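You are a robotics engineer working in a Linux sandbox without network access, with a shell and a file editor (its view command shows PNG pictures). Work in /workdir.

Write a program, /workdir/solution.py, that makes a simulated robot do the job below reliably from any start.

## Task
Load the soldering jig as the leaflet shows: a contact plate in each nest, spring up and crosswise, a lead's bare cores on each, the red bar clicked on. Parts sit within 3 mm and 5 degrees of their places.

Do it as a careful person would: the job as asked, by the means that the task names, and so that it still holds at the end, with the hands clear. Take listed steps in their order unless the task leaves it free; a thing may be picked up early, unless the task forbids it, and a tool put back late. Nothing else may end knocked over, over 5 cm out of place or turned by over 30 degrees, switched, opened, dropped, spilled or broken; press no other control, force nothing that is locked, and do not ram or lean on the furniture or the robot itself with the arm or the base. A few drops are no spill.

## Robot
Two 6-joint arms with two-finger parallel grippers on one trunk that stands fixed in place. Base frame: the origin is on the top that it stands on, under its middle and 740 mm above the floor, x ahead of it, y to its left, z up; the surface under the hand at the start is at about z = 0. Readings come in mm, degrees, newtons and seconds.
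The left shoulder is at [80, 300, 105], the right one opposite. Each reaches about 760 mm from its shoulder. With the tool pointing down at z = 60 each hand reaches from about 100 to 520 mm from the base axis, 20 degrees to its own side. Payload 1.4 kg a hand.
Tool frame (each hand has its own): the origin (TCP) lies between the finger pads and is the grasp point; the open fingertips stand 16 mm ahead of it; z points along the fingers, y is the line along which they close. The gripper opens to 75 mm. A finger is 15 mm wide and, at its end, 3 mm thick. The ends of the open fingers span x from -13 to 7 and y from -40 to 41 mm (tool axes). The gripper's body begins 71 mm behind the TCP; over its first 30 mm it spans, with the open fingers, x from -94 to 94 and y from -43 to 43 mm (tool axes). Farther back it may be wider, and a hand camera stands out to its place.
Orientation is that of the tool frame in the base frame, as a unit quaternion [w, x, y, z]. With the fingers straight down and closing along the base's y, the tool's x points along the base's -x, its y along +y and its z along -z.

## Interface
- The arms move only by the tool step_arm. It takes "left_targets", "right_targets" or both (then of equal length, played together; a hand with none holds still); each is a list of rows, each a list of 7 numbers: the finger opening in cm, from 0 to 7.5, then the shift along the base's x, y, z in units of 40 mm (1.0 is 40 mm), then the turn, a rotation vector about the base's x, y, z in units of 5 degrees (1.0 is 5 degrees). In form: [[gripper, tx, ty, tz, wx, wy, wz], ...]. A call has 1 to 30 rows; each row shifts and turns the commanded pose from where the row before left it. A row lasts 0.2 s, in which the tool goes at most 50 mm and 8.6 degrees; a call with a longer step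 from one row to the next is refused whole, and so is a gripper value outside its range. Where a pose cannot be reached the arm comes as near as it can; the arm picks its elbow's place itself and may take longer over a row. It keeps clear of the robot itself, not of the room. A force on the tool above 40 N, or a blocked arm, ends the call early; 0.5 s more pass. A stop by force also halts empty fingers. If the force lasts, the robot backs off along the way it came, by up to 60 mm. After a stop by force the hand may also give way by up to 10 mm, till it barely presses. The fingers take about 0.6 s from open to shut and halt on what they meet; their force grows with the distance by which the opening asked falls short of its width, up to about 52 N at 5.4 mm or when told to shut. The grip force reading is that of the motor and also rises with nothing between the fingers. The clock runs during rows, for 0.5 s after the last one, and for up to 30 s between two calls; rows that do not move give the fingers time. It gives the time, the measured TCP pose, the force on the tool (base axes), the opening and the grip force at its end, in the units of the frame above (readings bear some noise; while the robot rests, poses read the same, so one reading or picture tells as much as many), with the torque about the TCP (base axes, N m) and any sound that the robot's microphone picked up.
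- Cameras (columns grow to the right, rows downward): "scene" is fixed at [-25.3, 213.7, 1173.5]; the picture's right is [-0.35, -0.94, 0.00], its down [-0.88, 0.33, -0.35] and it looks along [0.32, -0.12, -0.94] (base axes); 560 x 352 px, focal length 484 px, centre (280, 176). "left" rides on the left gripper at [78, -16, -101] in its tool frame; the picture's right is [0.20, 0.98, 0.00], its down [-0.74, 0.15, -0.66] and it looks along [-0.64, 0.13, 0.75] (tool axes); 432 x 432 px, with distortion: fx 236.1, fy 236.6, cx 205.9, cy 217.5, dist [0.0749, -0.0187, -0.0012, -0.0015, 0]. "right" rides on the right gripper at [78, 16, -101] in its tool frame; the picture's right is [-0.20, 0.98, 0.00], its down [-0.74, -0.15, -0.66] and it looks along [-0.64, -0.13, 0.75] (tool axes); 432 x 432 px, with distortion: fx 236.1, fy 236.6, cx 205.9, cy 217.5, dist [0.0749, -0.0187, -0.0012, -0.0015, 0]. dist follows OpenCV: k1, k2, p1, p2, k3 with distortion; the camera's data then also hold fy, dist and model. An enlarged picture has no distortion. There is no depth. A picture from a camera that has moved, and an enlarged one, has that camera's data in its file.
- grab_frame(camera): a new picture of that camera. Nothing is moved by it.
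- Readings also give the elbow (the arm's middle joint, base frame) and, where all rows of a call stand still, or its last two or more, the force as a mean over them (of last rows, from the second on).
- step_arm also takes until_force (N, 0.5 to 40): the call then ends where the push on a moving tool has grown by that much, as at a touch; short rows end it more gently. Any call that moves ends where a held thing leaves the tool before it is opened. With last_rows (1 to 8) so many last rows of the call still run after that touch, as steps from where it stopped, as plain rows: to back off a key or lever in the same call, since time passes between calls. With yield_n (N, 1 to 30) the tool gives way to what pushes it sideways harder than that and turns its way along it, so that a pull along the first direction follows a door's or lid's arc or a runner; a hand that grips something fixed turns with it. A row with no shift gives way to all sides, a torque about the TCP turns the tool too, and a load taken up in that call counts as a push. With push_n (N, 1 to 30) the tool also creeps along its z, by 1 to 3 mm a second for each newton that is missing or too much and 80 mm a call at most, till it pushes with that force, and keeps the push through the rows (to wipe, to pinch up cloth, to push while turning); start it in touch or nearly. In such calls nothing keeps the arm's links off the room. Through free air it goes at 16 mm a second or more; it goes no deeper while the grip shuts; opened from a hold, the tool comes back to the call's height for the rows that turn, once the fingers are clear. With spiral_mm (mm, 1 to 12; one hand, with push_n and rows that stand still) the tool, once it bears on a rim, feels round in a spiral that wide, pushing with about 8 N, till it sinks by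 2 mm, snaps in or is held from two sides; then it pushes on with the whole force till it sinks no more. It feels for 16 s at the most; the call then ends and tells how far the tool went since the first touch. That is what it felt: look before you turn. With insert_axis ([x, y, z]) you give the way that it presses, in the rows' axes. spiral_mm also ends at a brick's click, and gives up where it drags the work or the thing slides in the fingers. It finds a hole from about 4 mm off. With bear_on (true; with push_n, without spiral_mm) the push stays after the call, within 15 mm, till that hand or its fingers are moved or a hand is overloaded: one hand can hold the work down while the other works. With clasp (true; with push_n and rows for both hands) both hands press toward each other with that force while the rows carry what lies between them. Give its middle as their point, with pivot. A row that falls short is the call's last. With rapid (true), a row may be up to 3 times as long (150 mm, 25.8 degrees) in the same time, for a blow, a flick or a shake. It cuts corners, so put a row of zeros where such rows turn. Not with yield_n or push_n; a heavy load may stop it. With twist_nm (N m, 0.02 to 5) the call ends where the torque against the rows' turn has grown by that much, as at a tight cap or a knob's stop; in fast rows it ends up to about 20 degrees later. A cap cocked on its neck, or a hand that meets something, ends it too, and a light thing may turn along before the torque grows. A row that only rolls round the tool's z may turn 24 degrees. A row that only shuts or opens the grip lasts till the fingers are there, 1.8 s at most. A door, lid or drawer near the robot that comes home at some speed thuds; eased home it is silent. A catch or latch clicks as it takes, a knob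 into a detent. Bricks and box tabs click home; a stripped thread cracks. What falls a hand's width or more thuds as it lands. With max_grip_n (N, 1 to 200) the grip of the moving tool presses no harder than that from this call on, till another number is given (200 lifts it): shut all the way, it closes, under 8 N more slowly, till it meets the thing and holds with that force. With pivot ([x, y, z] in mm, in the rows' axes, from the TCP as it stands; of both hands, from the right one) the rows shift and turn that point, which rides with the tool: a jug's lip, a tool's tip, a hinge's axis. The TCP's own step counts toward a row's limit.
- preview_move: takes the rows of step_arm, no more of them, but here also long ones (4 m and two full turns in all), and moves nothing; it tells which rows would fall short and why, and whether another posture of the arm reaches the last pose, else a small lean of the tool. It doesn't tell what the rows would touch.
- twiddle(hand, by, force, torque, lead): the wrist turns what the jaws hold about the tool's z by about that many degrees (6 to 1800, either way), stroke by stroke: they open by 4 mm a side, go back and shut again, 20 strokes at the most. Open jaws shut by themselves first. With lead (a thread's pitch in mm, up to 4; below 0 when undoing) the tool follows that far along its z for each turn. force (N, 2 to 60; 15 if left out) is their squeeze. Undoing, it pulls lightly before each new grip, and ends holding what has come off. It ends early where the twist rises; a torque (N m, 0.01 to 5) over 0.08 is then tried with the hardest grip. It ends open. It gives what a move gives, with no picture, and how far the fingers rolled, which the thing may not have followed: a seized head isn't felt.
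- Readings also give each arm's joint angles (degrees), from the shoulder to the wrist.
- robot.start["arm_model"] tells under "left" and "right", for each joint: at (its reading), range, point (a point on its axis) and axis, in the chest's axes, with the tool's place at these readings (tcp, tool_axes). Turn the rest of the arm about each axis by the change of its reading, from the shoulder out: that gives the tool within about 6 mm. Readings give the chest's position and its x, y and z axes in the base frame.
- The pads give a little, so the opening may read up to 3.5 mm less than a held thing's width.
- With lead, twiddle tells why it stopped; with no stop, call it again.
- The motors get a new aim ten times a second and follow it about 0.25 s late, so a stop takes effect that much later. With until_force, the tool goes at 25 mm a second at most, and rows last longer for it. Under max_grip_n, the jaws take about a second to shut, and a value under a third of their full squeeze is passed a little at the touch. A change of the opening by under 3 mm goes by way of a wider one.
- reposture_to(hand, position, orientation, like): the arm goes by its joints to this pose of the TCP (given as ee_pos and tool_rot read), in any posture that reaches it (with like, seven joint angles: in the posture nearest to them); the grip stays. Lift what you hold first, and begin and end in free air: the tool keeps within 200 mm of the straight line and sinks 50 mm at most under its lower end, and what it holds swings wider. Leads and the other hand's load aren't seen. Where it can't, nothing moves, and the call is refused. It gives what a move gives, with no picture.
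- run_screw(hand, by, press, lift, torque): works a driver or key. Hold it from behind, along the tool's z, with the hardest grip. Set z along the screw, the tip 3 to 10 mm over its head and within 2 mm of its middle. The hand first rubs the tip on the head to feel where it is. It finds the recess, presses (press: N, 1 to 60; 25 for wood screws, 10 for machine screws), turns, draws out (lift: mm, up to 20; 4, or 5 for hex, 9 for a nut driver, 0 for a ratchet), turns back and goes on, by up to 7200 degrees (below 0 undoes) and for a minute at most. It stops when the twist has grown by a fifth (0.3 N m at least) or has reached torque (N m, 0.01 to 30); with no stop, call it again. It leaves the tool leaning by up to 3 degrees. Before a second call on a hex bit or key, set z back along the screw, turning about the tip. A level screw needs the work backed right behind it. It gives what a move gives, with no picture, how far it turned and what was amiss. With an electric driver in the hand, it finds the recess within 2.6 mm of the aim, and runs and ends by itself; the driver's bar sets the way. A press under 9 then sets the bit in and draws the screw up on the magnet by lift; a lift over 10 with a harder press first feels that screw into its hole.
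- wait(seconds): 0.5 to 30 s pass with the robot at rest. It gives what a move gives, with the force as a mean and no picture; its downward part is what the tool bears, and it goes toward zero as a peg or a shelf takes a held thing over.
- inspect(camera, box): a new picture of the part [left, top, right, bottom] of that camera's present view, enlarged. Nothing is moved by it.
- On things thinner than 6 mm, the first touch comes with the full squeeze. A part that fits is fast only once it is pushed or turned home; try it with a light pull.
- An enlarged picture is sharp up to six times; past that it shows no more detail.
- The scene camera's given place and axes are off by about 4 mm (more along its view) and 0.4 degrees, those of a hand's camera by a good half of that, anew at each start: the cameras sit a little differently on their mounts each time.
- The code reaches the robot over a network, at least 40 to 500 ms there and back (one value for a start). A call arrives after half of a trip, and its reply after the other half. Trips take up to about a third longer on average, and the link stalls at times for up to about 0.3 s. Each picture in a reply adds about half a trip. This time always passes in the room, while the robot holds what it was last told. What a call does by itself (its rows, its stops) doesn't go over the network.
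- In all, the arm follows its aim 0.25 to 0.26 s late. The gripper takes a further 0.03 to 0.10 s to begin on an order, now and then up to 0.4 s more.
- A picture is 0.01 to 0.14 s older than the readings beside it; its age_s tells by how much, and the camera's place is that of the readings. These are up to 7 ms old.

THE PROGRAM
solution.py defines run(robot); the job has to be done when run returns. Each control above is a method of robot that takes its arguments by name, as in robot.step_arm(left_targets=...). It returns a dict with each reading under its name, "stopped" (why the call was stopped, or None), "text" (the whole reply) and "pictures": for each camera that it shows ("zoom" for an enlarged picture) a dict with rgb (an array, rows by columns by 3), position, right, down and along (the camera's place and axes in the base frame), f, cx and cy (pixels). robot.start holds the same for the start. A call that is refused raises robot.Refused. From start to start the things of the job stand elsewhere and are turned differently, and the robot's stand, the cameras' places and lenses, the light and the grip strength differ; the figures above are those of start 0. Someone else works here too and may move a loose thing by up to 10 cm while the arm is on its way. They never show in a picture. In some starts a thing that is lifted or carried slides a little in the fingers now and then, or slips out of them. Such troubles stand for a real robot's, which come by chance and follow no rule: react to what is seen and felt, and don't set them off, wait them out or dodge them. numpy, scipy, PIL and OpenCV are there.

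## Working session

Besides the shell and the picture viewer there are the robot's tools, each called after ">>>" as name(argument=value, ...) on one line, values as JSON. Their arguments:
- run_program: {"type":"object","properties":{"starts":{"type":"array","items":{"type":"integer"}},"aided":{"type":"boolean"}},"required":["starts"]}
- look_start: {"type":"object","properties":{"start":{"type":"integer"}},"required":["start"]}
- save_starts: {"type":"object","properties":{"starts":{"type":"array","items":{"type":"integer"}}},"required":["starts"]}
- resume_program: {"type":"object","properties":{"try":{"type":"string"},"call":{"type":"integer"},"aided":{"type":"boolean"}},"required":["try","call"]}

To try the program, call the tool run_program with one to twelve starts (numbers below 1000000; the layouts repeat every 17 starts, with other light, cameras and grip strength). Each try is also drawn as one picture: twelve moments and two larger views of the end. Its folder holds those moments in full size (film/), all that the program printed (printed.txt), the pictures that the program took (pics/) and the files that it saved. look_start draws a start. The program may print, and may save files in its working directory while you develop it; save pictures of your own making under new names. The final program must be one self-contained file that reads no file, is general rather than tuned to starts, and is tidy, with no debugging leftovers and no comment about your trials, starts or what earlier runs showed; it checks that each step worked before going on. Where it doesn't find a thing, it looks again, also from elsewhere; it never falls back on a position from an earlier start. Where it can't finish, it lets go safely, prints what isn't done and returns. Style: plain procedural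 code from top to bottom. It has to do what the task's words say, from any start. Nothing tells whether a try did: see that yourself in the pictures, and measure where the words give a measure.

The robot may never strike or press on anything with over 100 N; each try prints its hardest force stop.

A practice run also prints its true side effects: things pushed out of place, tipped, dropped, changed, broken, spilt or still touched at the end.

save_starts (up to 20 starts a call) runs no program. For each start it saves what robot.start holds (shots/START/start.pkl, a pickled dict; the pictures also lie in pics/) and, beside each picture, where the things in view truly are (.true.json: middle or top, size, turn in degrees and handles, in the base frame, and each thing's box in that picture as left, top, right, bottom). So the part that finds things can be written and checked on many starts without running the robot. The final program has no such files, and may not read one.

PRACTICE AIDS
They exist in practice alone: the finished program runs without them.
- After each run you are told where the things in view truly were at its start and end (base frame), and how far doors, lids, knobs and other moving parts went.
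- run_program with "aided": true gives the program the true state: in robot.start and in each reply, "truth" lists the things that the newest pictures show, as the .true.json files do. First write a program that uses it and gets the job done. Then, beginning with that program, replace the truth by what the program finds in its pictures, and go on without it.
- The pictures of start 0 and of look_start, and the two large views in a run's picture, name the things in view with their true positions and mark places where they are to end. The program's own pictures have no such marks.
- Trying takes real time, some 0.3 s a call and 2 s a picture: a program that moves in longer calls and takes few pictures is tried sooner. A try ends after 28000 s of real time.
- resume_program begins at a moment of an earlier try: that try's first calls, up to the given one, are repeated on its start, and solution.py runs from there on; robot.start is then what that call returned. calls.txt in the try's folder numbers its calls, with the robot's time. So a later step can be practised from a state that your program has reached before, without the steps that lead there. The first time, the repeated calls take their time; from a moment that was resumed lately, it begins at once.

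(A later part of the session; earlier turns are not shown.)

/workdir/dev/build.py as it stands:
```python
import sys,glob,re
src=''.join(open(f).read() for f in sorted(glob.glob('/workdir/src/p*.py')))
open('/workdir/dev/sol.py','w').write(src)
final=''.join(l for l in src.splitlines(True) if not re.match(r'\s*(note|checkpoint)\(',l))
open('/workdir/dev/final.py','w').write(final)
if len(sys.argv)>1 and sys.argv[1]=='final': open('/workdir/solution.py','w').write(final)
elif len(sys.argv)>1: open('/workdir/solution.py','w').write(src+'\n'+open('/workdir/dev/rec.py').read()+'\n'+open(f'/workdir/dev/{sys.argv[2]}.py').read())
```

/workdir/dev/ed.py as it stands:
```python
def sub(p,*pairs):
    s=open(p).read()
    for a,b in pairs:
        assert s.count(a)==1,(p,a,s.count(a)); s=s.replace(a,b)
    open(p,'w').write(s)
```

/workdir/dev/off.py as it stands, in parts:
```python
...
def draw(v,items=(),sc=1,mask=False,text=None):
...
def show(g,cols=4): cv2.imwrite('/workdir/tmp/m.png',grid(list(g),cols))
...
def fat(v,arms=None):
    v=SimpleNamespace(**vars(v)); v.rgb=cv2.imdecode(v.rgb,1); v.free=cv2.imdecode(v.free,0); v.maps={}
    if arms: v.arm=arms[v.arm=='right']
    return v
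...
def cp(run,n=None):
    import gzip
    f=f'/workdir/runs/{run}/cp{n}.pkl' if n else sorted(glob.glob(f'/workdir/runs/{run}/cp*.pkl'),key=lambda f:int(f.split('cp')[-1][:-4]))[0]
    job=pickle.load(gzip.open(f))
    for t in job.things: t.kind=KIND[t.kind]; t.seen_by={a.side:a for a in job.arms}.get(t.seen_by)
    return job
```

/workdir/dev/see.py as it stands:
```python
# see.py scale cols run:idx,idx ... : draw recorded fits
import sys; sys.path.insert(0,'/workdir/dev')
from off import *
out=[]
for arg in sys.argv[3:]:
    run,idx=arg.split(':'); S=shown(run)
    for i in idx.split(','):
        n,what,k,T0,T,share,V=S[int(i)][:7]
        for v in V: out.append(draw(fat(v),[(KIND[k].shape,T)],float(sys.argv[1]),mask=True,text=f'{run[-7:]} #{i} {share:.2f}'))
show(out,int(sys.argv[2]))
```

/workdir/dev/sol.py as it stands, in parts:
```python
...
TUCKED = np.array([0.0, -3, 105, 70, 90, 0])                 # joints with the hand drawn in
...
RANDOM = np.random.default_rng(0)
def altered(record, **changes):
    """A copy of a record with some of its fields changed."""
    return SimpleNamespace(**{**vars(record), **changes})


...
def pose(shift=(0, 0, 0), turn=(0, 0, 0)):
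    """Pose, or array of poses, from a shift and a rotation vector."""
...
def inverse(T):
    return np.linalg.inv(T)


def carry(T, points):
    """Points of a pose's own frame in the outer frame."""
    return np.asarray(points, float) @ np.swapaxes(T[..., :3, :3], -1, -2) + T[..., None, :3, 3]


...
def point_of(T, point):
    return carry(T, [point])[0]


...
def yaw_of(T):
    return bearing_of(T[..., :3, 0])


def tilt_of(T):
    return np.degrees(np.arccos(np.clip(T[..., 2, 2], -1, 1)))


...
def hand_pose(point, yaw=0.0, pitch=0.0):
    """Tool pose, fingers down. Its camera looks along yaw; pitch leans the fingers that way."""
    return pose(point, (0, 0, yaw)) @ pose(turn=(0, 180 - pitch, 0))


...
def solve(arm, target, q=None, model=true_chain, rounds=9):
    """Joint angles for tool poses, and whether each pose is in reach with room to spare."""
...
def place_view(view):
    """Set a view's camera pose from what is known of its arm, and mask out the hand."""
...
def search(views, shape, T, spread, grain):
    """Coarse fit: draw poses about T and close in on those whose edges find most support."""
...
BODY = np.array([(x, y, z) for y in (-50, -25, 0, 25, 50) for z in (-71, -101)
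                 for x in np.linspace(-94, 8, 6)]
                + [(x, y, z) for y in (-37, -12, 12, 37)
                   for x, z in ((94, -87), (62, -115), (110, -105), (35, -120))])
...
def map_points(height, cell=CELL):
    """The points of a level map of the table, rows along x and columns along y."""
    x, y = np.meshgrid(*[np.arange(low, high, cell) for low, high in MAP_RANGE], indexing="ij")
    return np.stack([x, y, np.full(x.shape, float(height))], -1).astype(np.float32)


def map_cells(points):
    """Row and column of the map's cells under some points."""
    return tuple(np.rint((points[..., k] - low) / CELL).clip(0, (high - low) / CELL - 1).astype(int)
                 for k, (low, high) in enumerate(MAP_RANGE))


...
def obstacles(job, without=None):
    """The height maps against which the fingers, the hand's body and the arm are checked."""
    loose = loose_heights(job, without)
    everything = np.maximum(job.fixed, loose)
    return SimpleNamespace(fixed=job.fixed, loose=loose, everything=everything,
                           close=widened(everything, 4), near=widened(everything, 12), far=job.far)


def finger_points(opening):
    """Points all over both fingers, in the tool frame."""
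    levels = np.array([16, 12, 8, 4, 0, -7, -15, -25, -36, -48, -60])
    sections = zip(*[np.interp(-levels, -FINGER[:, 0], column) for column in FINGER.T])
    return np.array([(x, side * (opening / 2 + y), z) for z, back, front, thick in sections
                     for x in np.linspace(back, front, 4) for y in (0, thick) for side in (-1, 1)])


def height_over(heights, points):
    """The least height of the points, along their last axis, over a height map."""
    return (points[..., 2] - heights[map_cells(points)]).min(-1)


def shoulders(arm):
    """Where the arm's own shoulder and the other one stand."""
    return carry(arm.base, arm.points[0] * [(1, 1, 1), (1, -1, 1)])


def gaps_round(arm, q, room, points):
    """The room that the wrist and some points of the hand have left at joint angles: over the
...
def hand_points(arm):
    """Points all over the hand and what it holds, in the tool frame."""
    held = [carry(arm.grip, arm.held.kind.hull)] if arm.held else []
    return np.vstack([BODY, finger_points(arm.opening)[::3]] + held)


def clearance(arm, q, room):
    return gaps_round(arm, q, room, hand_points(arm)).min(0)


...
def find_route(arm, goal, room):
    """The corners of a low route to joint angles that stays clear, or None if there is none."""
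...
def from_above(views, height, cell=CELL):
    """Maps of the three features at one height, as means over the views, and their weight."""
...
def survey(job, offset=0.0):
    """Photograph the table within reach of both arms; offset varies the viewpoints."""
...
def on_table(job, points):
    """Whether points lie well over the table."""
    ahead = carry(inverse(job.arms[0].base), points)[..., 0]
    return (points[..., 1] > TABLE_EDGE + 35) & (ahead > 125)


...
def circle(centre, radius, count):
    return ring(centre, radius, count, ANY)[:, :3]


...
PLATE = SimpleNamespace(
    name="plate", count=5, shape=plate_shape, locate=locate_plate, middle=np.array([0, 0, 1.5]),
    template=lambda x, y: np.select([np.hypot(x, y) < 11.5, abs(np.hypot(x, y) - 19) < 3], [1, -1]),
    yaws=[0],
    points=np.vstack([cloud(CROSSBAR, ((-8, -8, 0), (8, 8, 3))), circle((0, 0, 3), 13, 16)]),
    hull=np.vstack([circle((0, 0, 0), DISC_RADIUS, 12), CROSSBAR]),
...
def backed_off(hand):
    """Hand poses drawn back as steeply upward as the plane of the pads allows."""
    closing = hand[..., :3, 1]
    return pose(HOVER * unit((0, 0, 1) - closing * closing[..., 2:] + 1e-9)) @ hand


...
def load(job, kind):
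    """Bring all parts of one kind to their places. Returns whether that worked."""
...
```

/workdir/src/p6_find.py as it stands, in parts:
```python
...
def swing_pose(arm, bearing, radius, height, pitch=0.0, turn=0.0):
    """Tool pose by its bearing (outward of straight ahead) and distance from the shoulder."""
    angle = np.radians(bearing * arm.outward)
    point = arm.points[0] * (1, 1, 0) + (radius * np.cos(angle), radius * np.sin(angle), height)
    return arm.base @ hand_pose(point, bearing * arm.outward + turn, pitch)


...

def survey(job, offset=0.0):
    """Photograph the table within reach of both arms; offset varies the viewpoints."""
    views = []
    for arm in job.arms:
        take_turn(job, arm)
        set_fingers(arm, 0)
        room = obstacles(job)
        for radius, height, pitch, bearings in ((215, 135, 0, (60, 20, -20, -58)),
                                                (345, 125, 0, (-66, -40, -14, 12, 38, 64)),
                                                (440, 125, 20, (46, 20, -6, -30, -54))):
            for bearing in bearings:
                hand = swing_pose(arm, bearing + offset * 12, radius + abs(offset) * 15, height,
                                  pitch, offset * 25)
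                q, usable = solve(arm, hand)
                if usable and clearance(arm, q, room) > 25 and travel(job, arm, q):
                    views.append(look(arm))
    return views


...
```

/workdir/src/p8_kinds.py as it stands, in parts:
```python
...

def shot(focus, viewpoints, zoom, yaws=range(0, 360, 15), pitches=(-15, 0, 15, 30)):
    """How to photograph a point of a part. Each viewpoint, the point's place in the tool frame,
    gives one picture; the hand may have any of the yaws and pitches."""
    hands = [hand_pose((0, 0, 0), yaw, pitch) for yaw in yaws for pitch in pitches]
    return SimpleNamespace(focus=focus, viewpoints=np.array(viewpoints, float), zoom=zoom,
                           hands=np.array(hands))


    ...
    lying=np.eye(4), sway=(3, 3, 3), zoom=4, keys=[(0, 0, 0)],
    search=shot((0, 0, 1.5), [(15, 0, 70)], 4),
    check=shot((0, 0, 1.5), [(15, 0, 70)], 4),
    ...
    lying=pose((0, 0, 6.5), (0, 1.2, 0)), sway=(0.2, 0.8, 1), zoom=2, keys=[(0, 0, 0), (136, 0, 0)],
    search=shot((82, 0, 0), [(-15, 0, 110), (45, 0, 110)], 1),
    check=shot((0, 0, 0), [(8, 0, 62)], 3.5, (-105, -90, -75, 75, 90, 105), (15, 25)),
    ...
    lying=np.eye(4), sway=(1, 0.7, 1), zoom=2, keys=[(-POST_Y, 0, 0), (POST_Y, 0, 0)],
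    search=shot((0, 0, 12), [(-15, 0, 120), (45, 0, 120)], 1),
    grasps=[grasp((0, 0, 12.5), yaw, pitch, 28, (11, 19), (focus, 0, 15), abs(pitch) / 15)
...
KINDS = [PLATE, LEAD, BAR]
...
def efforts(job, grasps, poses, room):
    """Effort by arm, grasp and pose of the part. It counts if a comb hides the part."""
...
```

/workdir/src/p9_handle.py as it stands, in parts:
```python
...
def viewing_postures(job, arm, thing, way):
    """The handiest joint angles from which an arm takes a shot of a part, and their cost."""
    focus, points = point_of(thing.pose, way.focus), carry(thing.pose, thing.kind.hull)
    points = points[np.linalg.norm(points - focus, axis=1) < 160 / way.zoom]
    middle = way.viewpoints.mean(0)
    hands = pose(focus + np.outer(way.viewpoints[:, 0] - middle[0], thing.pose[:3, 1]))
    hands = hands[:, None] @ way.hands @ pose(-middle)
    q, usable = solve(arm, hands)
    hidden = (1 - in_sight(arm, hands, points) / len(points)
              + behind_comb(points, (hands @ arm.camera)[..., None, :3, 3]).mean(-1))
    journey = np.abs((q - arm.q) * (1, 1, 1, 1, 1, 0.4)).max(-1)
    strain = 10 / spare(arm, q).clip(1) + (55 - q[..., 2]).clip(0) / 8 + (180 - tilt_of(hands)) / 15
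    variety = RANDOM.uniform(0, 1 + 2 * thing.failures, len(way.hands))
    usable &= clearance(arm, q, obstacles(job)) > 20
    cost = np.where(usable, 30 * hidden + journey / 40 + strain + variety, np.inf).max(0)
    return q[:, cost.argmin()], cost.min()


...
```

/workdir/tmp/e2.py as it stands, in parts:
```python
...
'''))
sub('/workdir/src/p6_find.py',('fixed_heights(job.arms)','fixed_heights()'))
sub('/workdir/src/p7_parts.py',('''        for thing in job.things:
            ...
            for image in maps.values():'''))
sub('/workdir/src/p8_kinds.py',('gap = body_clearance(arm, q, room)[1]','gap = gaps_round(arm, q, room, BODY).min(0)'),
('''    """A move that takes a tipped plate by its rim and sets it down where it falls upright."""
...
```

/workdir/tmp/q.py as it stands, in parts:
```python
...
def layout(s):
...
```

```bash
cd /workdir && cp -r src tmp/src_028 && python3 - <<'EOF'
import sys; sys.path.insert(0,'dev')
from ed import sub
sub('src/p8_kinds.py',
('''def shot(focus, viewpoints, zoom, yaws=range(0, 360, 15), pitches=(-15, 0, 15, 30)):
    """How to photograph a point of a part. Each viewpoint, the point's place in the tool frame,
    gives one picture; the hand may have any of the yaws and pitches."""
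    hands = [hand_pose((0, 0, 0), yaw, pitch) for yaw in yaws for pitch in pitches]
''','''def shot(focus, viewpoints, zoom, yaws=range(0, 360, 15), pitches=(-15, 0, 15, 30), leeway=0):
    """How to photograph a point of a part. Each viewpoint, the point's place in the tool frame,
    gives one picture. The hand may have any of the yaws and pitches; where room is tight, it may
    stand off by the leeway."""
    hands = [hand_pose((0, 0, 0), yaw, pitch) for yaw in yaws for pitch in pitches]
    if leeway:
        draws = RANDOM.uniform((-1, -1, -0.3, 0, -30), (1, 1, 0.3, 360, 40), (500, 5))
        hands += [hand_pose(leeway * draw[:3], *draw[3:]) for draw in draws]
'''),
('search=shot((0, 0, 1.5), [(15, 0, 70)], 4),','search=shot((0, 0, 1.5), [(15, 0, 70)], 4, leeway=50),'),
('[(-15, 0, 110), (45, 0, 110)], 1),','[(-15, 0, 110), (45, 0, 110)], 1, leeway=110),'),
('[(-15, 0, 120), (45, 0, 120)], 1),','[(-15, 0, 120), (45, 0, 120)], 1, leeway=110),'))
sub('src/p9_handle.py',
('''    variety = RANDOM.uniform(0, 1 + 2 * thing.failures, len(way.hands))
    usable &= clearance(arm, q, obstacles(job)) > 20
    cost = np.where(usable, 30 * hidden + journey / 40 + strain + variety, np.inf).max(0)
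''','''    off = 8 * way.hands[:, :3, 3].any(1) + RANDOM.uniform(0, 1 + 2 * thing.failures, len(way.hands))
    over, beside = gaps_round(arm, q, obstacles(job), hand_points(arm))
    usable &= (over > 20) & (beside > 8) & (hidden < 0.9)
    cost = np.where(usable, 30 * hidden + journey / 40 + strain + off, np.inf).max(0)
'''))
EOF
cat > tmp/q2.py <<'EOF'
# can the arm that can pick a part also view it?
import sys; sys.path.insert(0,'/workdir/tmp')
from q import *
tot={}
for s in map(int,sys.argv[1:]):
    job,o=layout(s); room=obstacles(altered(job,things=[])); things=job.things; job.things=[]
    for a in job.arms: a.opening=12
    for k in KINDS:
        P=[]
        for th in things:
            if th.kind is k:
                P.append(th.pose)
                if th.pose[2,3]<9:
                    n=10; a=RANDOM.uniform(0,6.283,n); r=RANDOM.uniform(50,100,n)
                    c=carry(th.pose,[k.middle])[0]*(1,1,0)
                    Q=pose(c+np.c_[r*np.cos(a),r*np.sin(a),0*a],np.outer(yaw_of(th.pose)+RANDOM.uniform(-20,20,n),(0,0,1)))@pose(-k.middle*(1,1,0))@k.lying
                    pts=carry(Q,k.hull); B=carry(inverse(job.arms[0].base),pts)
                    ok=(room.close[map_cells(pts)]==0).all(1)&(B[...,0]>40).all(1)&(np.hypot(B[...,0]-60,abs(B[...,1])-300)>65).all(1)&(pts[...,1]>-700).all(1); P+=list(Q[ok])
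        if not P: continue
        P=np.array(P); E=efforts(job,k.grasps,P,room).min(1)
        for i,p in enumerate(P):
            if np.isinf(E[:,i].min()): continue
            a=job.arms[E[:,i].argmin()]; t0=time.time(); q,c=viewing_postures(job,a,SimpleNamespace(kind=k,pose=p,failures=0),k.search); dt=time.time()-t0
            r=np.isfinite(c) and find_route(altered(a,q=TUCKED+0),q[0],room) is not None
            tot.setdefault(k.name,[]).append(c)
            if c>16 or not r: print(s,k.name,(point_of(p,k.middle)+o)[:2].round(),int(yaw_of(p)),a.side,'grasp %.0f view %.0f'%(E[:,i].min(),c),r,'%.1fs'%dt,flush=True)
for k,v in tot.items(): print(k,len(v),np.percentile(v,[50,90,99]))
EOF
(timeout 550 python3 tmp/q2.py 9 7 12 1 3 5 11 13 15 > tmp/o1.txt & timeout 550 python3 tmp/q2.py 0 2 4 6 8 10 14 16 > tmp/o2.txt; wait); cat tmp/o1.txt tmp/o2.txt
```

```text
plate 162 [1.69 2.74 3.58]
lead 100 [3.33 5.19 9.53]
bar 51 [ 2.61 10.51 14.83]
plate 149 [1.6  2.11 3.38]
lead 83 [ 2.69  7.29 11.63]
bar 59 [2.86 4.11 7.93]
```

```bash
cd /workdir && cat > tmp/q3.py <<'EOF'
import sys; sys.path.insert(0,'/workdir/tmp')
from q import *
v0=fat(pickle.load(open('runs/027_start94/views.pkl','rb'))[0][0])
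g=[]
for s,offset in ((9,0),(9,-.9),(9,.9),(16,0)):
    job,o=layout(s)
    def fake_travel(job,arm,q):
        ok=find_route(arm,q,room) is not None
        if ok: arm.q=q
        else: print('no route')
        return ok
    def fake_look(arm):
        v=altered(v0,arm=arm,q=arm.q,slack=0,width=0,maps={}); place_view(v); return v
    room=obstacles(job); sol.travel=fake_travel; sol.look=fake_look; sol.set_fingers=lambda a,w:setattr(a,'opening',w); sol.take_turn=lambda *a:None
    for a in job.arms: a.q=TUCKED+0
    V=survey(job,offset); w=from_above(V,4)[3]; print(len(V))
    im=np.dstack([(w>.05)*.3+w.clip(0,1)*.7]*3)*255; im[...,2]=np.where((w<.02)&on_table(job,map_points(0))&(job.fixed<60),255,im[...,2])
    im=im.astype(np.uint8).copy()
    for p in shoulders(job.arms[0]):
        c=map_cells(p)
        for r in (30,260): cv2.circle(im,(int(c[1]),int(c[0])),r,(0,255,0),1)
    g.append(im[::-1,::-1].copy())
show(g,2)
EOF
python3 tmp/q3.py
```

```text
30
27
30
28
```

View /workdir/tmp/m.png

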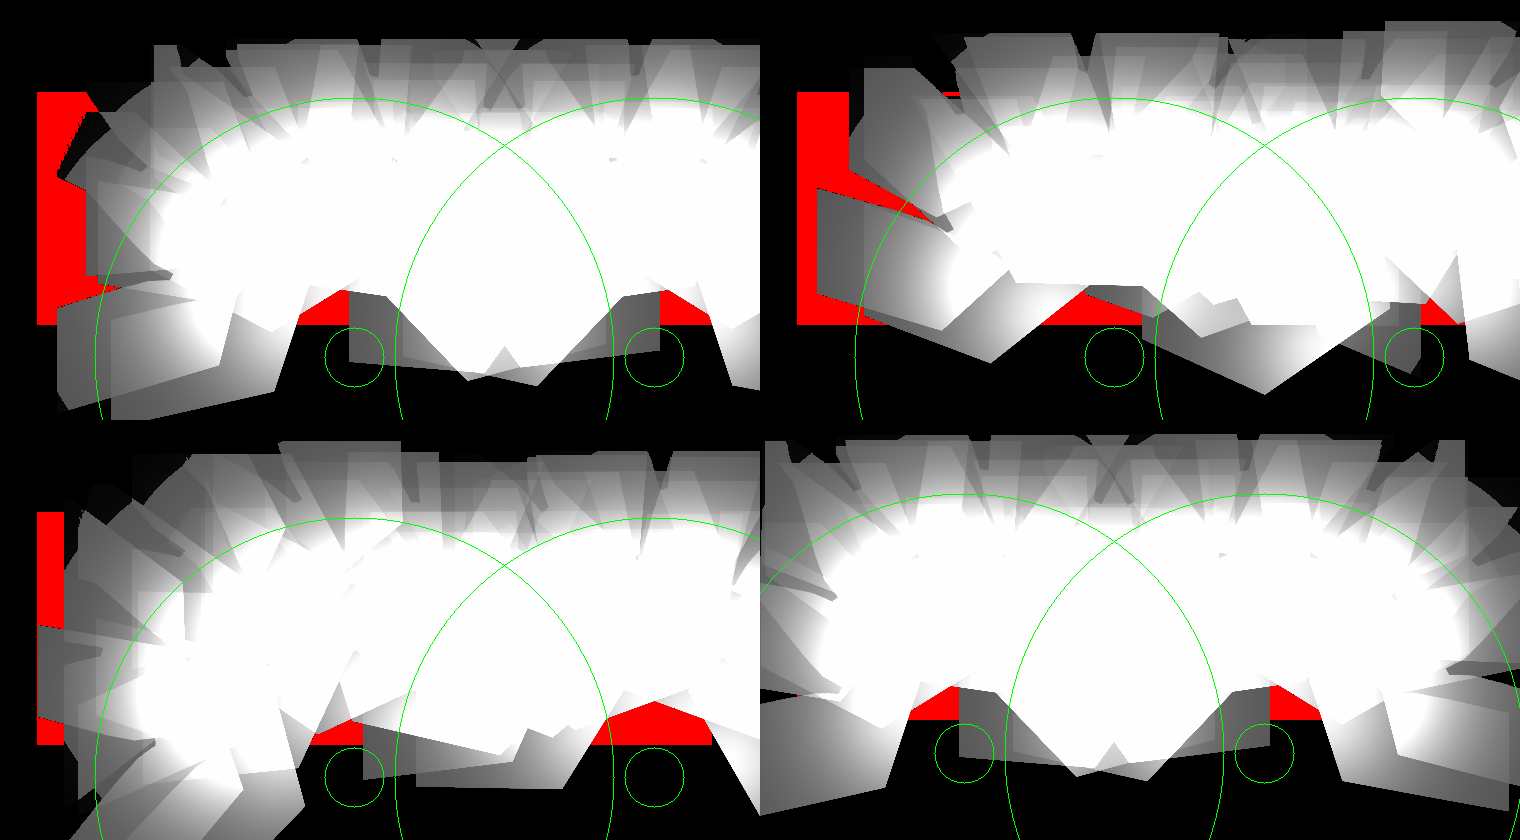

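```bash
cd /workdir && python3 - <<'EOF'
import sys; sys.path.insert(0,'dev')
from ed import sub
sub('src/p6_find.py',
('''    """Tool pose by its bearing (outward of straight ahead) and distance from the shoulder."""''',
 '''    """Tool pose by its bearing (outward of straight ahead) and distance from the shoulder. The
    camera looks away from the shoulder, but for the turn."""'''),
('bearing * arm.outward + turn, pitch)','(bearing + turn) * arm.outward, pitch)'),
('''        for radius, height, pitch, bearings in ((215, 135, 0, (60, 20, -20, -58)),
                                                (345, 125, 0, (-66, -40, -14, 12, 38, 64)),
                                                (440, 125, 20, (46, 20, -6, -30, -54))):
            for bearing in bearings:
                hand = swing_pose(arm, bearing + offset * 12, radius + abs(offset) * 15, height,
                                  pitch, offset * 25)
''','''        for radius, height, pitch, turn, bearings in SURVEY:
            for bearing in bearings:
                hand = swing_pose(arm, bearing + offset * 12, radius + abs(offset) * 15, height,
                                  pitch, turn or offset * 25)
'''),
('''def survey(job, offset=0.0):''','''# Arcs of views round a shoulder: radius, height, pitch and turn of the hand, and its bearings.
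SURVEY = ((215, 135, 0, -80, (25,)), (215, 135, 0, 0, (60, 20, -20, -58)), (215, 135, 0, 80, (-25,)),
          (345, 125, 0, 0, (-66, -40, -14, 12, 38, 64)), (440, 125, 20, 0, (46, 20, -6, -30, -54)))


def survey(job, offset=0.0):'''))
EOF
python3 tmp/q3.py
```

```text
34
30
34
32
```

View /workdir/tmp/m.png

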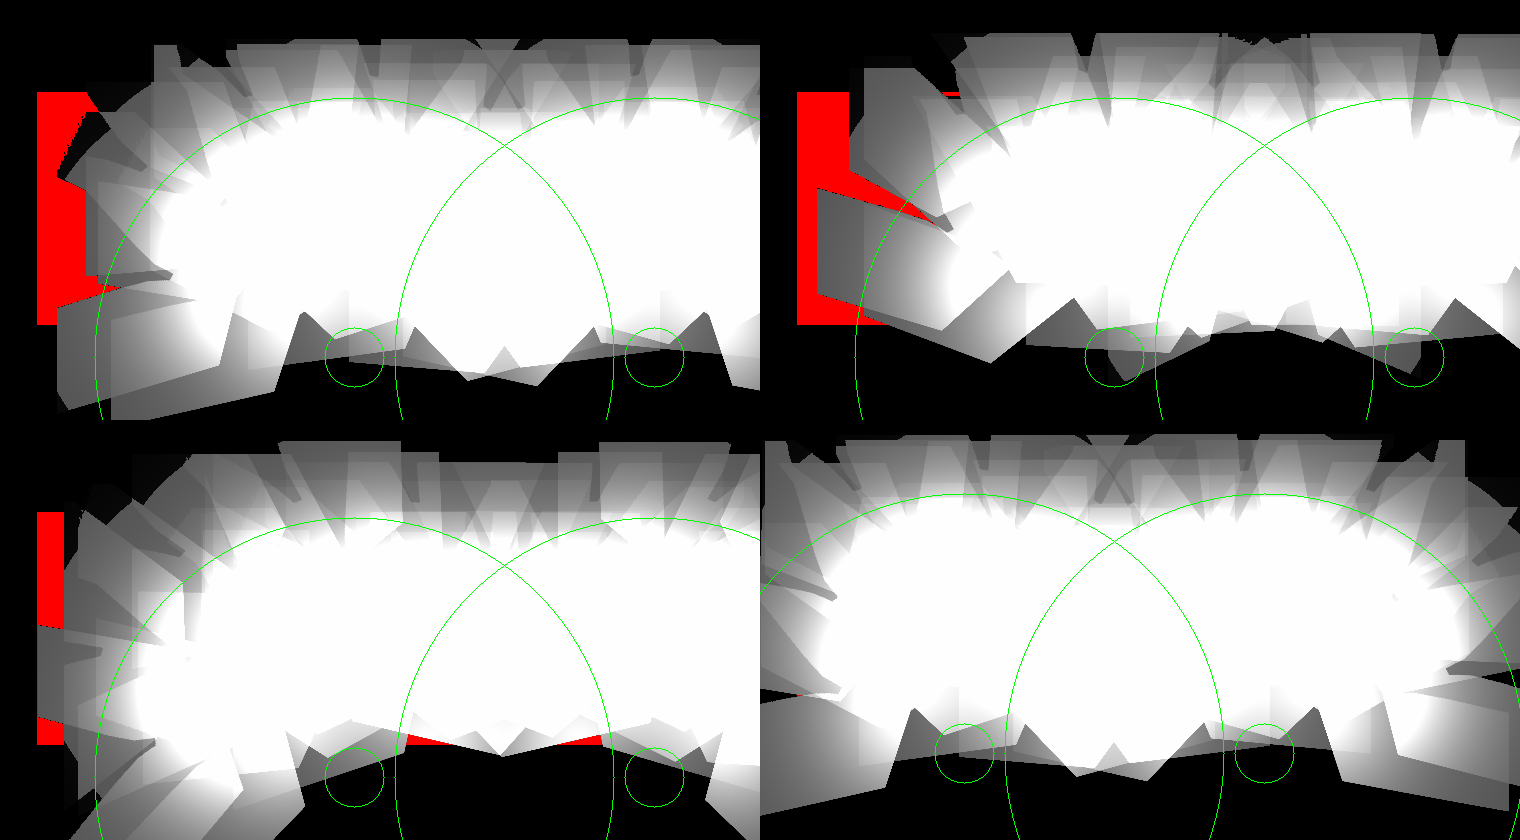

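```bash
cd /workdir && cat > dev/sumry.py <<'EOF'
import sys,glob,re
for f in sorted(glob.glob(f'/workdir/runs/{sys.argv[1]}_start*/log.txt')):
    L=open(f).read().splitlines(); out=[]; 
    for l in L:
        w=l.split()
        if len(w)<3: continue
        k=w[2]
        if k=='plan': out.append(' '+w[3][0].upper()+w[4][0]+('' if w[5]!='None' else '~'))
        elif k=='spotted': out.append(' SURVEY%d'%len(re.findall(r'[blp]\[',l)))
        elif k=='examine':
            s=float(re.search(r'share (\S+)/',l)[1]); 
            if s<=.36: out.append(' x'+w[3][0]+'%.2f'%s)
        elif k=='sight':
            s=float(re.search(r'share (\S+)/',l)[1]); 
            if s<=.36: out.append('?%.2f'%s)
        elif k=='confirm':
            s=float(re.search(r'share (\S+)/',l)[1]); out.append('c' if s>.36 else 'c?%.2f'%s)
        elif k=='!': out.append('!('+' '.join(w[3:])[:50]+')')
        elif k=='NO': out.append('NOROUTE')
        elif k=='cannot': out.append('NOCARRY')
        elif k in('LOADED','rock'): out.append(' '+k)
        elif k=='down': out.append('d')
        elif k=='press': out.append('p')
        elif k=='Traceback': out.append('CRASH')
    print(f.split('/')[-2],''.join(out).replace("None [] ",'').replace('None ',''))
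EOF
python3 dev/sumry.py 027 | sed "s/\[\"heard: [a-z]*\"\]//g; s/\['heard: [a-z, ]*'\]//g"
```

```text
027_start100  SURVEY13 Pldddc Pldc Pr~ Pldc Pldddc Pldddc xl0.18 xl0.19 Lldc Lldc Lldcc Lldc Lldc LOADEDcccccccccc Br~ Bldp!( snap)p
027_start86  SURVEY12 Pldc Pldc Pldc Pldc Plddc xl0.15 xl0.15 Lldc Lldc Ll~ rock Lldc Lldc Lldc LOADEDcccccccccc Br~ Bldp!( snap)p
027_start88  SURVEY13 Pldc Pldc Pldc Pldc Pldc xl0.17 xl0.18 Ll~ Ll Lldc Lldc Lldc Lldc Lldc LOADEDcccccccccc Br~ Bldp!( snap)p
027_start92  SURVEY12 Pldc Pldddc Pldc Pldc Pldc xl0.21 xl0.20 Lldc Lldc Lldc Lldc Lldc LOADEDcccccccccc Br~ Bldp!( snap)p
027_start93  SURVEY13 Pr~ Pldc Pldc Pldc Pldc Pldc xl0.16 xl0.15 Lldc Lldc Lldc Lldc Lldc LOADEDcccccccccc Bldp!( snap)p
027_start94  SURVEY13 Pldc Plddc Pldc Pldc Pr~ Pldc Ll~ rock Ll Lldc Lldc Lldc Lldc xl0.00 xl0.00 Lldc LOADEDcccccccccc SURVEY0 SURVEY1 SURVEY1 SURVEY0 SURVEY1
027_start96  SURVEY12 Pr~ Pldc Prdc Pr~ Pldc Prdc Pr~ Pldc xl0.18 xl0.17 Lrdc Lldc Lldc Lldc Lldc LOADEDcccc?0.36cccccc Brd Bl!( snap)
027_start97  SURVEY12 Pldc Pldc Pldc Pldc Pldddc xl0.16 xl0.16 Lldc Ll~ Lldc Lldc Lldc Lldc LOADEDcccccccccc Bldp!( snap)p
027_start98  SURVEY12 Pldc xp0.24 xp0.22 SURVEY11 SURVEY10 Pr~?0.29?0.26 Pldc xp0.33 xp0.25 SURVEY10 Pr~ Pldc Pldc Pl~ Pldc xl0.15 xl0.15 Lldc Lldc Lldc Lldc Lldc LOADEDcccccccccc Brd!( snap)p
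027_start99  SURVEY13 Pldc Pldc xp0.00 xp0.00 SURVEY12 Pldddc Pldc Pldc xl0.16 xl0.16 Lldc Ll~ Lldc xl0.00 xl0.00 Lldc Lldc Lldc LOADEDcccccccccc Br~ Bld!( snap)p
```

```bash
cd /workdir && grep -v align runs/027_start98/log.txt | sed -n '17,95p' | cut -c1-230
```

```text
122 184 spotted b[  22 -430   12]0.79 l[-164  498   12]0.87 l[-80 214  20]0.84 l[-64 304  28]0.83 l[-58 350  28]0.82 l[-70 260  20]0.80 l[-94 -18  28]0.46 p[-154 -206    4]0.80 p[ 134 -168    4]0.64 p[  82 -272    4]0.62 p[-56  38
124 198 examine plate #0 at [-154.  -205.3    0.5] yaw 118 tilt 0 moved [  0.    0.7  -2.    0.5   0.2 118.2] share 0.64/125
124 198 checkpoint
124 198   option 0 4 2 2.03
124 198 plan plate left 2 [118.3   0.   22. ] tilt 0 [ -3.   -2.6  22.4   7.9   7.9 -89.8] 12
127 217 examine plate #1 at [-153.1 -206.1    1. ] yaw 118 tilt 1 moved [ 0.9 -0.8  0.6 -0.3  0.5  0. ] share 0.65/125
129 226 sight plate #2 at [-154.1 -206.2    0.7] yaw 118 tilt 1 moved [-1.  -0.1 -0.3  0.  -0.1 -0.2] share 0.64/114
130 229 at grasp [-1.5 -1.4  1.7] [-0.3  1.  -0.8]
131 232 at grasp [-0.7 -0.7 -0.2] [-0.3 -0.1 -0.7]
132 233 shut 0.70
133 234 lifted 0.70 [ 0.3  0.6 -0.6]
134 234 sight plate #3 at [-153.3 -206.5   29.5] yaw 118 tilt 1 moved [-0.   0.4  0.3 -0.  -0.1 -0.2] share 0.62/60
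137 238 sight plate #4 at [116.9  -0.7  59.9] yaw 179 tilt 1 moved [-0.  -0.1  0.  -0.7 -0.  -0.2] share 0.66/60
139 241 hover [-1.8 -0.8 -0.  -0.1  0.2 -0.3]
141 244 hover [-0.2 -0.3  2.2 -0.   0.  -0.1]
144 247 sight plate #5 at [118.7   0.8  22.4] yaw -180 tilt 0 moved [ 0.1 -0.2  0.4  0.   0.   0. ] share 0.58/60
144 247 down [ 0.9 -0.2  0. ] [ 0.4  0.8  0.4  0.1 -0.3  0. ]
148 250 sight plate #6 at [119.    0.3  22.4] yaw 180 tilt 0 moved [ 0.3 -0.5  0.1 -0.4  0.1 -0.2] share 0.59/108
148 250 left [ 0.7  0.3  0.4 -0.3 -0.2 -0.2]
151 252 confirm plate #7 at [118.9   0.   22.1] yaw 180 tilt 0 moved [ 0.6  0.   0.1  0.  -0.2 -0. ] share 0.57/125 TRUE [496.0, 150.0, 29.0] y-180.0 t0
153 257 examine plate #8 at [ 137.1 -165.8    4.1] yaw -56 tilt 23 moved [  3.1   2.2   1.6  24.   -1.1 -57.1] share 0.24/110
155 266 examine plate #9 at [ 131.9 -163.2    7.5] yaw -59 tilt 40 moved [ -2.1   4.8   5.   34.   25.4 -61.6] share 0.22/118
208 340 spotted b[  20 -428   12]0.79 l[-160  502    4]0.92 l[-80 260  28]0.89 l[-74 306  28]0.87 l[-88 214  28]0.87 l[-64 352  28]0.82 l[-136  470   28]0.49 p[ 136 -166    4]0.62 p[-56  36  12]0.59 p[  84 -274    4]0.58 p[-56 -86
210 350 examine plate #10 at [ 134.7 -165.7    5.8] yaw -58 tilt 28 moved [ -1.3   0.3   3.3  26.   14.1 -59.9] share 0.46/112
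210 350 checkpoint
268 429 spotted b[  24 -430   12]0.78 l[-76 214  20]0.91 l[-160  502    4]0.87 l[-74 262  20]0.85 l[-66 352  28]0.84 l[-74 306  28]0.81 p[  82 -274    4]0.67 p[ 134 -166    4]0.65 p[-62  38  20]0.56 p[-64 -90  20]0.51
270 442 examine plate #11 at [  80.6 -275.5    4.8] yaw -146 tilt 26 moved [  -1.4   -1.5    2.3  -34.4    8.1 -145.4] share 0.55/112
270 442 checkpoint
270 442   option 1 11 36 1.73
270 442 plan plate right None [-19.8 -67.6  12. ] tilt 0 [  4.3  -2.4  11.4  34.5  -8.9 147.7] 38
272 457 sight plate #12 at [  80.  -274.7    4.9] yaw -146 tilt 27 moved [-0.6  0.8  0.1 -0.3  0.4  0.2] share 0.49/115
273 462 at grasp [-0.4  1.1  1.9] [-1.1 -0.5  0.4]
274 463 shut 24.90
275 464 lifted 24.90 [-2.5 -0.6 -1.3]
276 464 sight plate #13 at [  81.5 -276.1   31.9] yaw -149 tilt 28 moved [ 2.5 -0.8  2.1  2.1  1.4 -3.4] share 0.29/85
278 468 sight plate #14 at [-19.6 -68.   54.5] yaw -105 tilt 3 moved [ 1.7  0.1  3.   0.9  3.  -2.5] share 0.26/86
283 478 sight plate #15 at [-17.4 -67.3  12.7] yaw -101 tilt 1 moved [ 2.5 -0.7  0.5 -0.9  1.   2. ] share 0.56/113
283 478 left [ 2.4  0.3  0.7 -0.2  0.9  1.7]
283 478 checkpoint
283 478   option 0 24 3 2.56
283 478 plan plate left 3 [118.3 100.   22. ] tilt 0 [-3.  -1.6 22.6  7.9 -7.9 89.8] 12
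286 491 examine plate #16 at [-19.9 -67.1  12.3] yaw -101 tilt 0 moved [-2.5  0.3 -0.4  0.3 -1.   0. ] share 0.64/113
288 501 sight plate #17 at [-19.6 -67.8  12.4] yaw -101 tilt 0 moved [ 0.3 -0.7  0.1 -0.2  0.4 -0.2] share 0.64/125
289 504 at grasp [-0.3 -1.8  2.5] [0.  0.2 0.8]
290 507 at grasp [ 0.7 -0.4  0.7] [-0.9  1.   0. ]
291 508 shut 0.50
292 509 lifted 0.50 [-0.3  0.3 -1.2]
293 509 sight plate #18 at [-16.8 -68.2  43.1] yaw -101 tilt 1 moved [ 0.9 -0.1  0.2  0.1  0.8 -0.2] share 0.60/72
296 513 sight plate #19 at [120.1 100.5  58.8] yaw 180 tilt 0 moved [-0.   0.1  0.1 -0.   0.1 -0.1] share 0.58/72
298 516 hover [-0.8  0.5  3.2  0.1  0.  -0.2]
301 520 sight plate #20 at [118.4  99.2  22.2] yaw 180 tilt 1 moved [-0.1  0.3  0.2 -0.4  0.1  0. ] share 0.57/73
301 520 down [0.5 0.1 0.8] [ 0.1 -0.8  0.2 -0.7 -0.1 -0.1]
305 522 sight plate #21 at [118.4  99.9  22.3] yaw 180 tilt 1 moved [-0.   0.7  0.1  0.2  0.4  0.1] share 0.56/124
305 522 left [ 0.1 -0.1  0.3 -0.6  0.4 -0. ]
308 526 confirm plate #22 at [119.1 100.1  21.9] yaw -180 tilt 0 moved [ 0.8  0.1 -0.1  0.4 -0.2  0.3] share 0.48/111 TRUE [495.0, 251.0, 29.0] y-180.0 t0
310 528 examine plate #23 at [ 138.5 -167.7    3.1] yaw 149 tilt 33 moved [  4.5  -1.7   0.6  -0.6 -43.8 140.9] share 0.33/116
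312 538 examine plate #24 at [ 136.8 -165.9    5.1] yaw -56 tilt 23 moved [  2.8   0.1   2.6  23.4  -2.1 -56.7] share 0.25/112
369 615 spotted b[  22 -430   12]0.75 l[-160  502    4]0.89 l[-80 212  28]0.89 l[-76 258  28]0.87 l[-60 354  20]0.83 l[-70 304  28]0.82 l[-94   0  28]0.45 p[ 134 -166    4]0.68 p[-60  38  20]0.56 p[-66 -96  28]0.49
371 627 examine plate #25 at [ 134.2 -165.5    6.1] yaw -58 tilt 28 moved [  0.2   0.5   3.6  26.2  14.  -60.1] share 0.53/118
371 627 checkpoint
371 627   option 1 4 73 9.50
371 627 plan plate right None [ -18.6 -106.1   12. ] tilt 0 [ -1.4   0.8  12.4 -10.8   3.  148.5] 38
373 641 sight plate #26 at [ 138.2 -162.2    8.2] yaw -58 tilt 29 moved [3.9 3.3 2.1 0.2 0.2 0.3] share 0.53/121
374 645 at grasp [2.3 0.4 5.2] [4.4 1.  7.2]
375 647 at grasp [1.9 0.1 4.5] [-6.4 -2.6 -1.8]
376 650 at grasp [1.8 0.3 1.2] [-3.8 -1.7 -1.6]
377 651 shut 24.60
378 652 lifted 24.60 [-2.  -1.4 -0.3]
379 652 sight plate #27 at [ 140.  -162.5   31. ] yaw -57 tilt 29 moved [-0.  -1.5 -1.  -0.5 -0.2  0.3] share 0.52/85
381 658 sight plate #28 at [ -20.1 -107.5   49. ] yaw 160 tilt 0 moved [ 0.2 -0.7 -1.1  0.1  0.   0.2] share 0.59/85
386 667 sight plate #29 at [ -17.6 -103.2   12.4] yaw 160 tilt 1 moved [-0.1  0.3  0.2  0.2  0.7  0.2] share 0.63/119
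386 667 left [ 1.   3.   0.4  0.9  0.1 -0.3]
386 667 checkpoint
386 667   option 0 4 2 2.07
386 667 plan plate left 2 [118.3  50.   22. ] tilt 0 [ -3.   -2.6  22.4   7.9   7.9 -89.8] 12
389 679 examine plate #30 at [ -18.1 -102.    12.2] yaw 160 tilt 1 moved [-0.5  1.2 -0.1 -1.2  0.4 -0.2] share 0.62/122
391 687 sight plate #31 at [ -18.8 -102.9   12.6] yaw 160 tilt 0 moved [-0.8 -1.   0.4 -0.1 -0.2  0. ] share 0.68/122
392 690 at grasp [ 0.2 -0.6  3.2] [ 0.  -1.   0.4]
393 693 at grasp [ 0.4 -0.  -0.8] [ 2.4 -0.1  0.3]
```

```bash
cd /workdir && python3 dev/see.py 0.8 4 027_start98:8,9,10,23,24,25,13,14 ; cat > tmp/v3.py <<'EOF'
import sys; sys.path.insert(0,'/workdir/dev')
from off import *
job=cp('027_start98',210); th=[t for t in job.things if t.kind is PLATE and t.seen_by and t.place is None][0]; print(th.pose, tilt_of(th.pose))
print(shoulders(job.arms[0]))
room=obstacles(job,th)
for arm in job.arms:
  for i,way in enumerate(PLATE.grasps):
    if way.opening<10: continue
    hands=(th.pose@way.hand)[None]; q,u=solve(arm,hands); above,free=solve(arm,backed_off(hands),q,rounds=4)
    print(arm.side,i,'tilt %.0f'%tilt_of(hands)[0],q[0].round(),u[0],free[0],gaps_round(arm,q,room,BODY).ravel(),height_over(room.fixed,carry(hands,finger_points(way.opening))))
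EOF
python3 tmp/v3.py
```

```text
[[   0.49    0.87   -0.02  134.72]
 [  -0.77    0.42   -0.47 -165.66]
 [  -0.41    0.24    0.88    5.75]
 [   0.      0.      0.      1.  ]] 28.237631862891043
[[-315.   150.    64.2]
 [-315.  -450.    64.2]]
left 0 tilt 130 [  52.   84.   11.  104.  137. -100.] False False [-30.13 245.97] [7.96]
left 2 tilt 138 [  50.   82.   10.  106.  127. -101.] False False [ -9.19 242.93] [7.71]
left 4 tilt 146 [  48.   79.   10.  108.  117. -102.] False False [ 18.38 243.56] [7.49]
left 6 tilt 152 [  46.   78.   10.  110.  108. -104.] False False [ 33.87 247.14] [7.3]
left 8 tilt 155 [  43.   76.   10.  111.  100. -105.] False False [ 35.72 250.09] [8.79]
left 10 tilt 156 [  40.   75.   10.  113.   93. -107.] False False [ 17.64 254.22] [9.49]
left 12 tilt 153 [  38.   75.   10.  114.   88. -109.] False False [  5.45 258.62] [9.29]
left 14 tilt 149 [  36.   74.   10.  115.   84. -110.] False False [ -1.64 263.05] [-5.64]
left 16 tilt 152 [ 30.  76.  10. 111.  89.  64.] False False [ 44.85 232.72] [-78.31]
left 18 tilt 156 [ 33.  75.  10. 110.  95.  66.] False False [ 50.74 223.78] [-55.59]
left 20 tilt 155 [ 35.  75.  10. 109. 101.  67.] False False [ 37.79 215.95] [-30.88]
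left 22 tilt 152 [ 38.  75.  10. 107. 108.  68.] False False [ 33.52 209.68] [-4.45]
left 24 tilt 146 [ 41.  75.  10. 106. 115.  70.] False False [ 35.96 205.01] [7.47]
left 26 tilt 138 [ 44.  76.  10. 104. 124.  71.] False False [ 16.75 203.28] [7.69]
left 28 tilt 132 [ 46.  77.  10. 103. 131.  71.] False False [  3.86 204.82] [7.89]
left 30 tilt 126 [ 48.  78.  10. 102. 138.  72.] False False [-15.56 209.01] [8.07]
right 0 tilt 130 [ 27.  27. 124. -21.  71. 198.] False False [-29.09 263.54] [7.96]
right 2 tilt 138 [ 26.  27. 114.  -0.  68. 193.] False False [ -9.53 288.22] [7.71]
right 4 tilt 146 [ 25.  30. 101.  20.  66. 188.] False False [-25.15 303.74] [7.49]
right 6 tilt 152 [ 25.  37.  86.  41.  66. 183.] False False [-71.75 317.25] [7.3]
right 8 tilt 155 [ 25.  46.  66.  62.  66. 178.] False False [-120.77  330.81] [8.79]
right 10 tilt 156 [ 25.  63.  33.  89.  68. 174.] False False [-161.43  346.13] [9.49]
right 12 tilt 153 [ 25.  75.  10. 108.  70. 171.] False False [-152.25  337.35] [9.29]
right 14 tilt 149 [ 25.  76.  10. 113.  72. 169.] False False [-134.46  328.47] [-5.64]
right 16 tilt 152 [ 26.  77.  10. 103.  73.  -7.] False False [-28.8  274.93] [-78.31]
right 18 tilt 156 [26. 76. 10. 97. 69. -5.] False False [-52.8  287.03] [-55.59]
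right 20 tilt 155 [25. 75. 11. 88. 66. -1.] False False [-86.58 306.31] [-30.88]
right 22 tilt 152 [25. 61. 38. 64. 66.  3.] True True [-98.63 316.31] [-4.45]
right 24 tilt 146 [24. 45. 68. 39. 66.  7.] True True [-60.36 300.44] [7.47]
right 26 tilt 138 [24. 36. 87. 18. 67. 12.] True True [-21.42 287.18] [7.69]
right 28 tilt 132 [ 25.  31. 100.   2.  68.  15.] True True [ -8.59 278.76] [7.89]
right 30 tilt 126 [ 25.  28. 109. -12.  70.  18.] True True [-24.3  273.19] [8.07]
```

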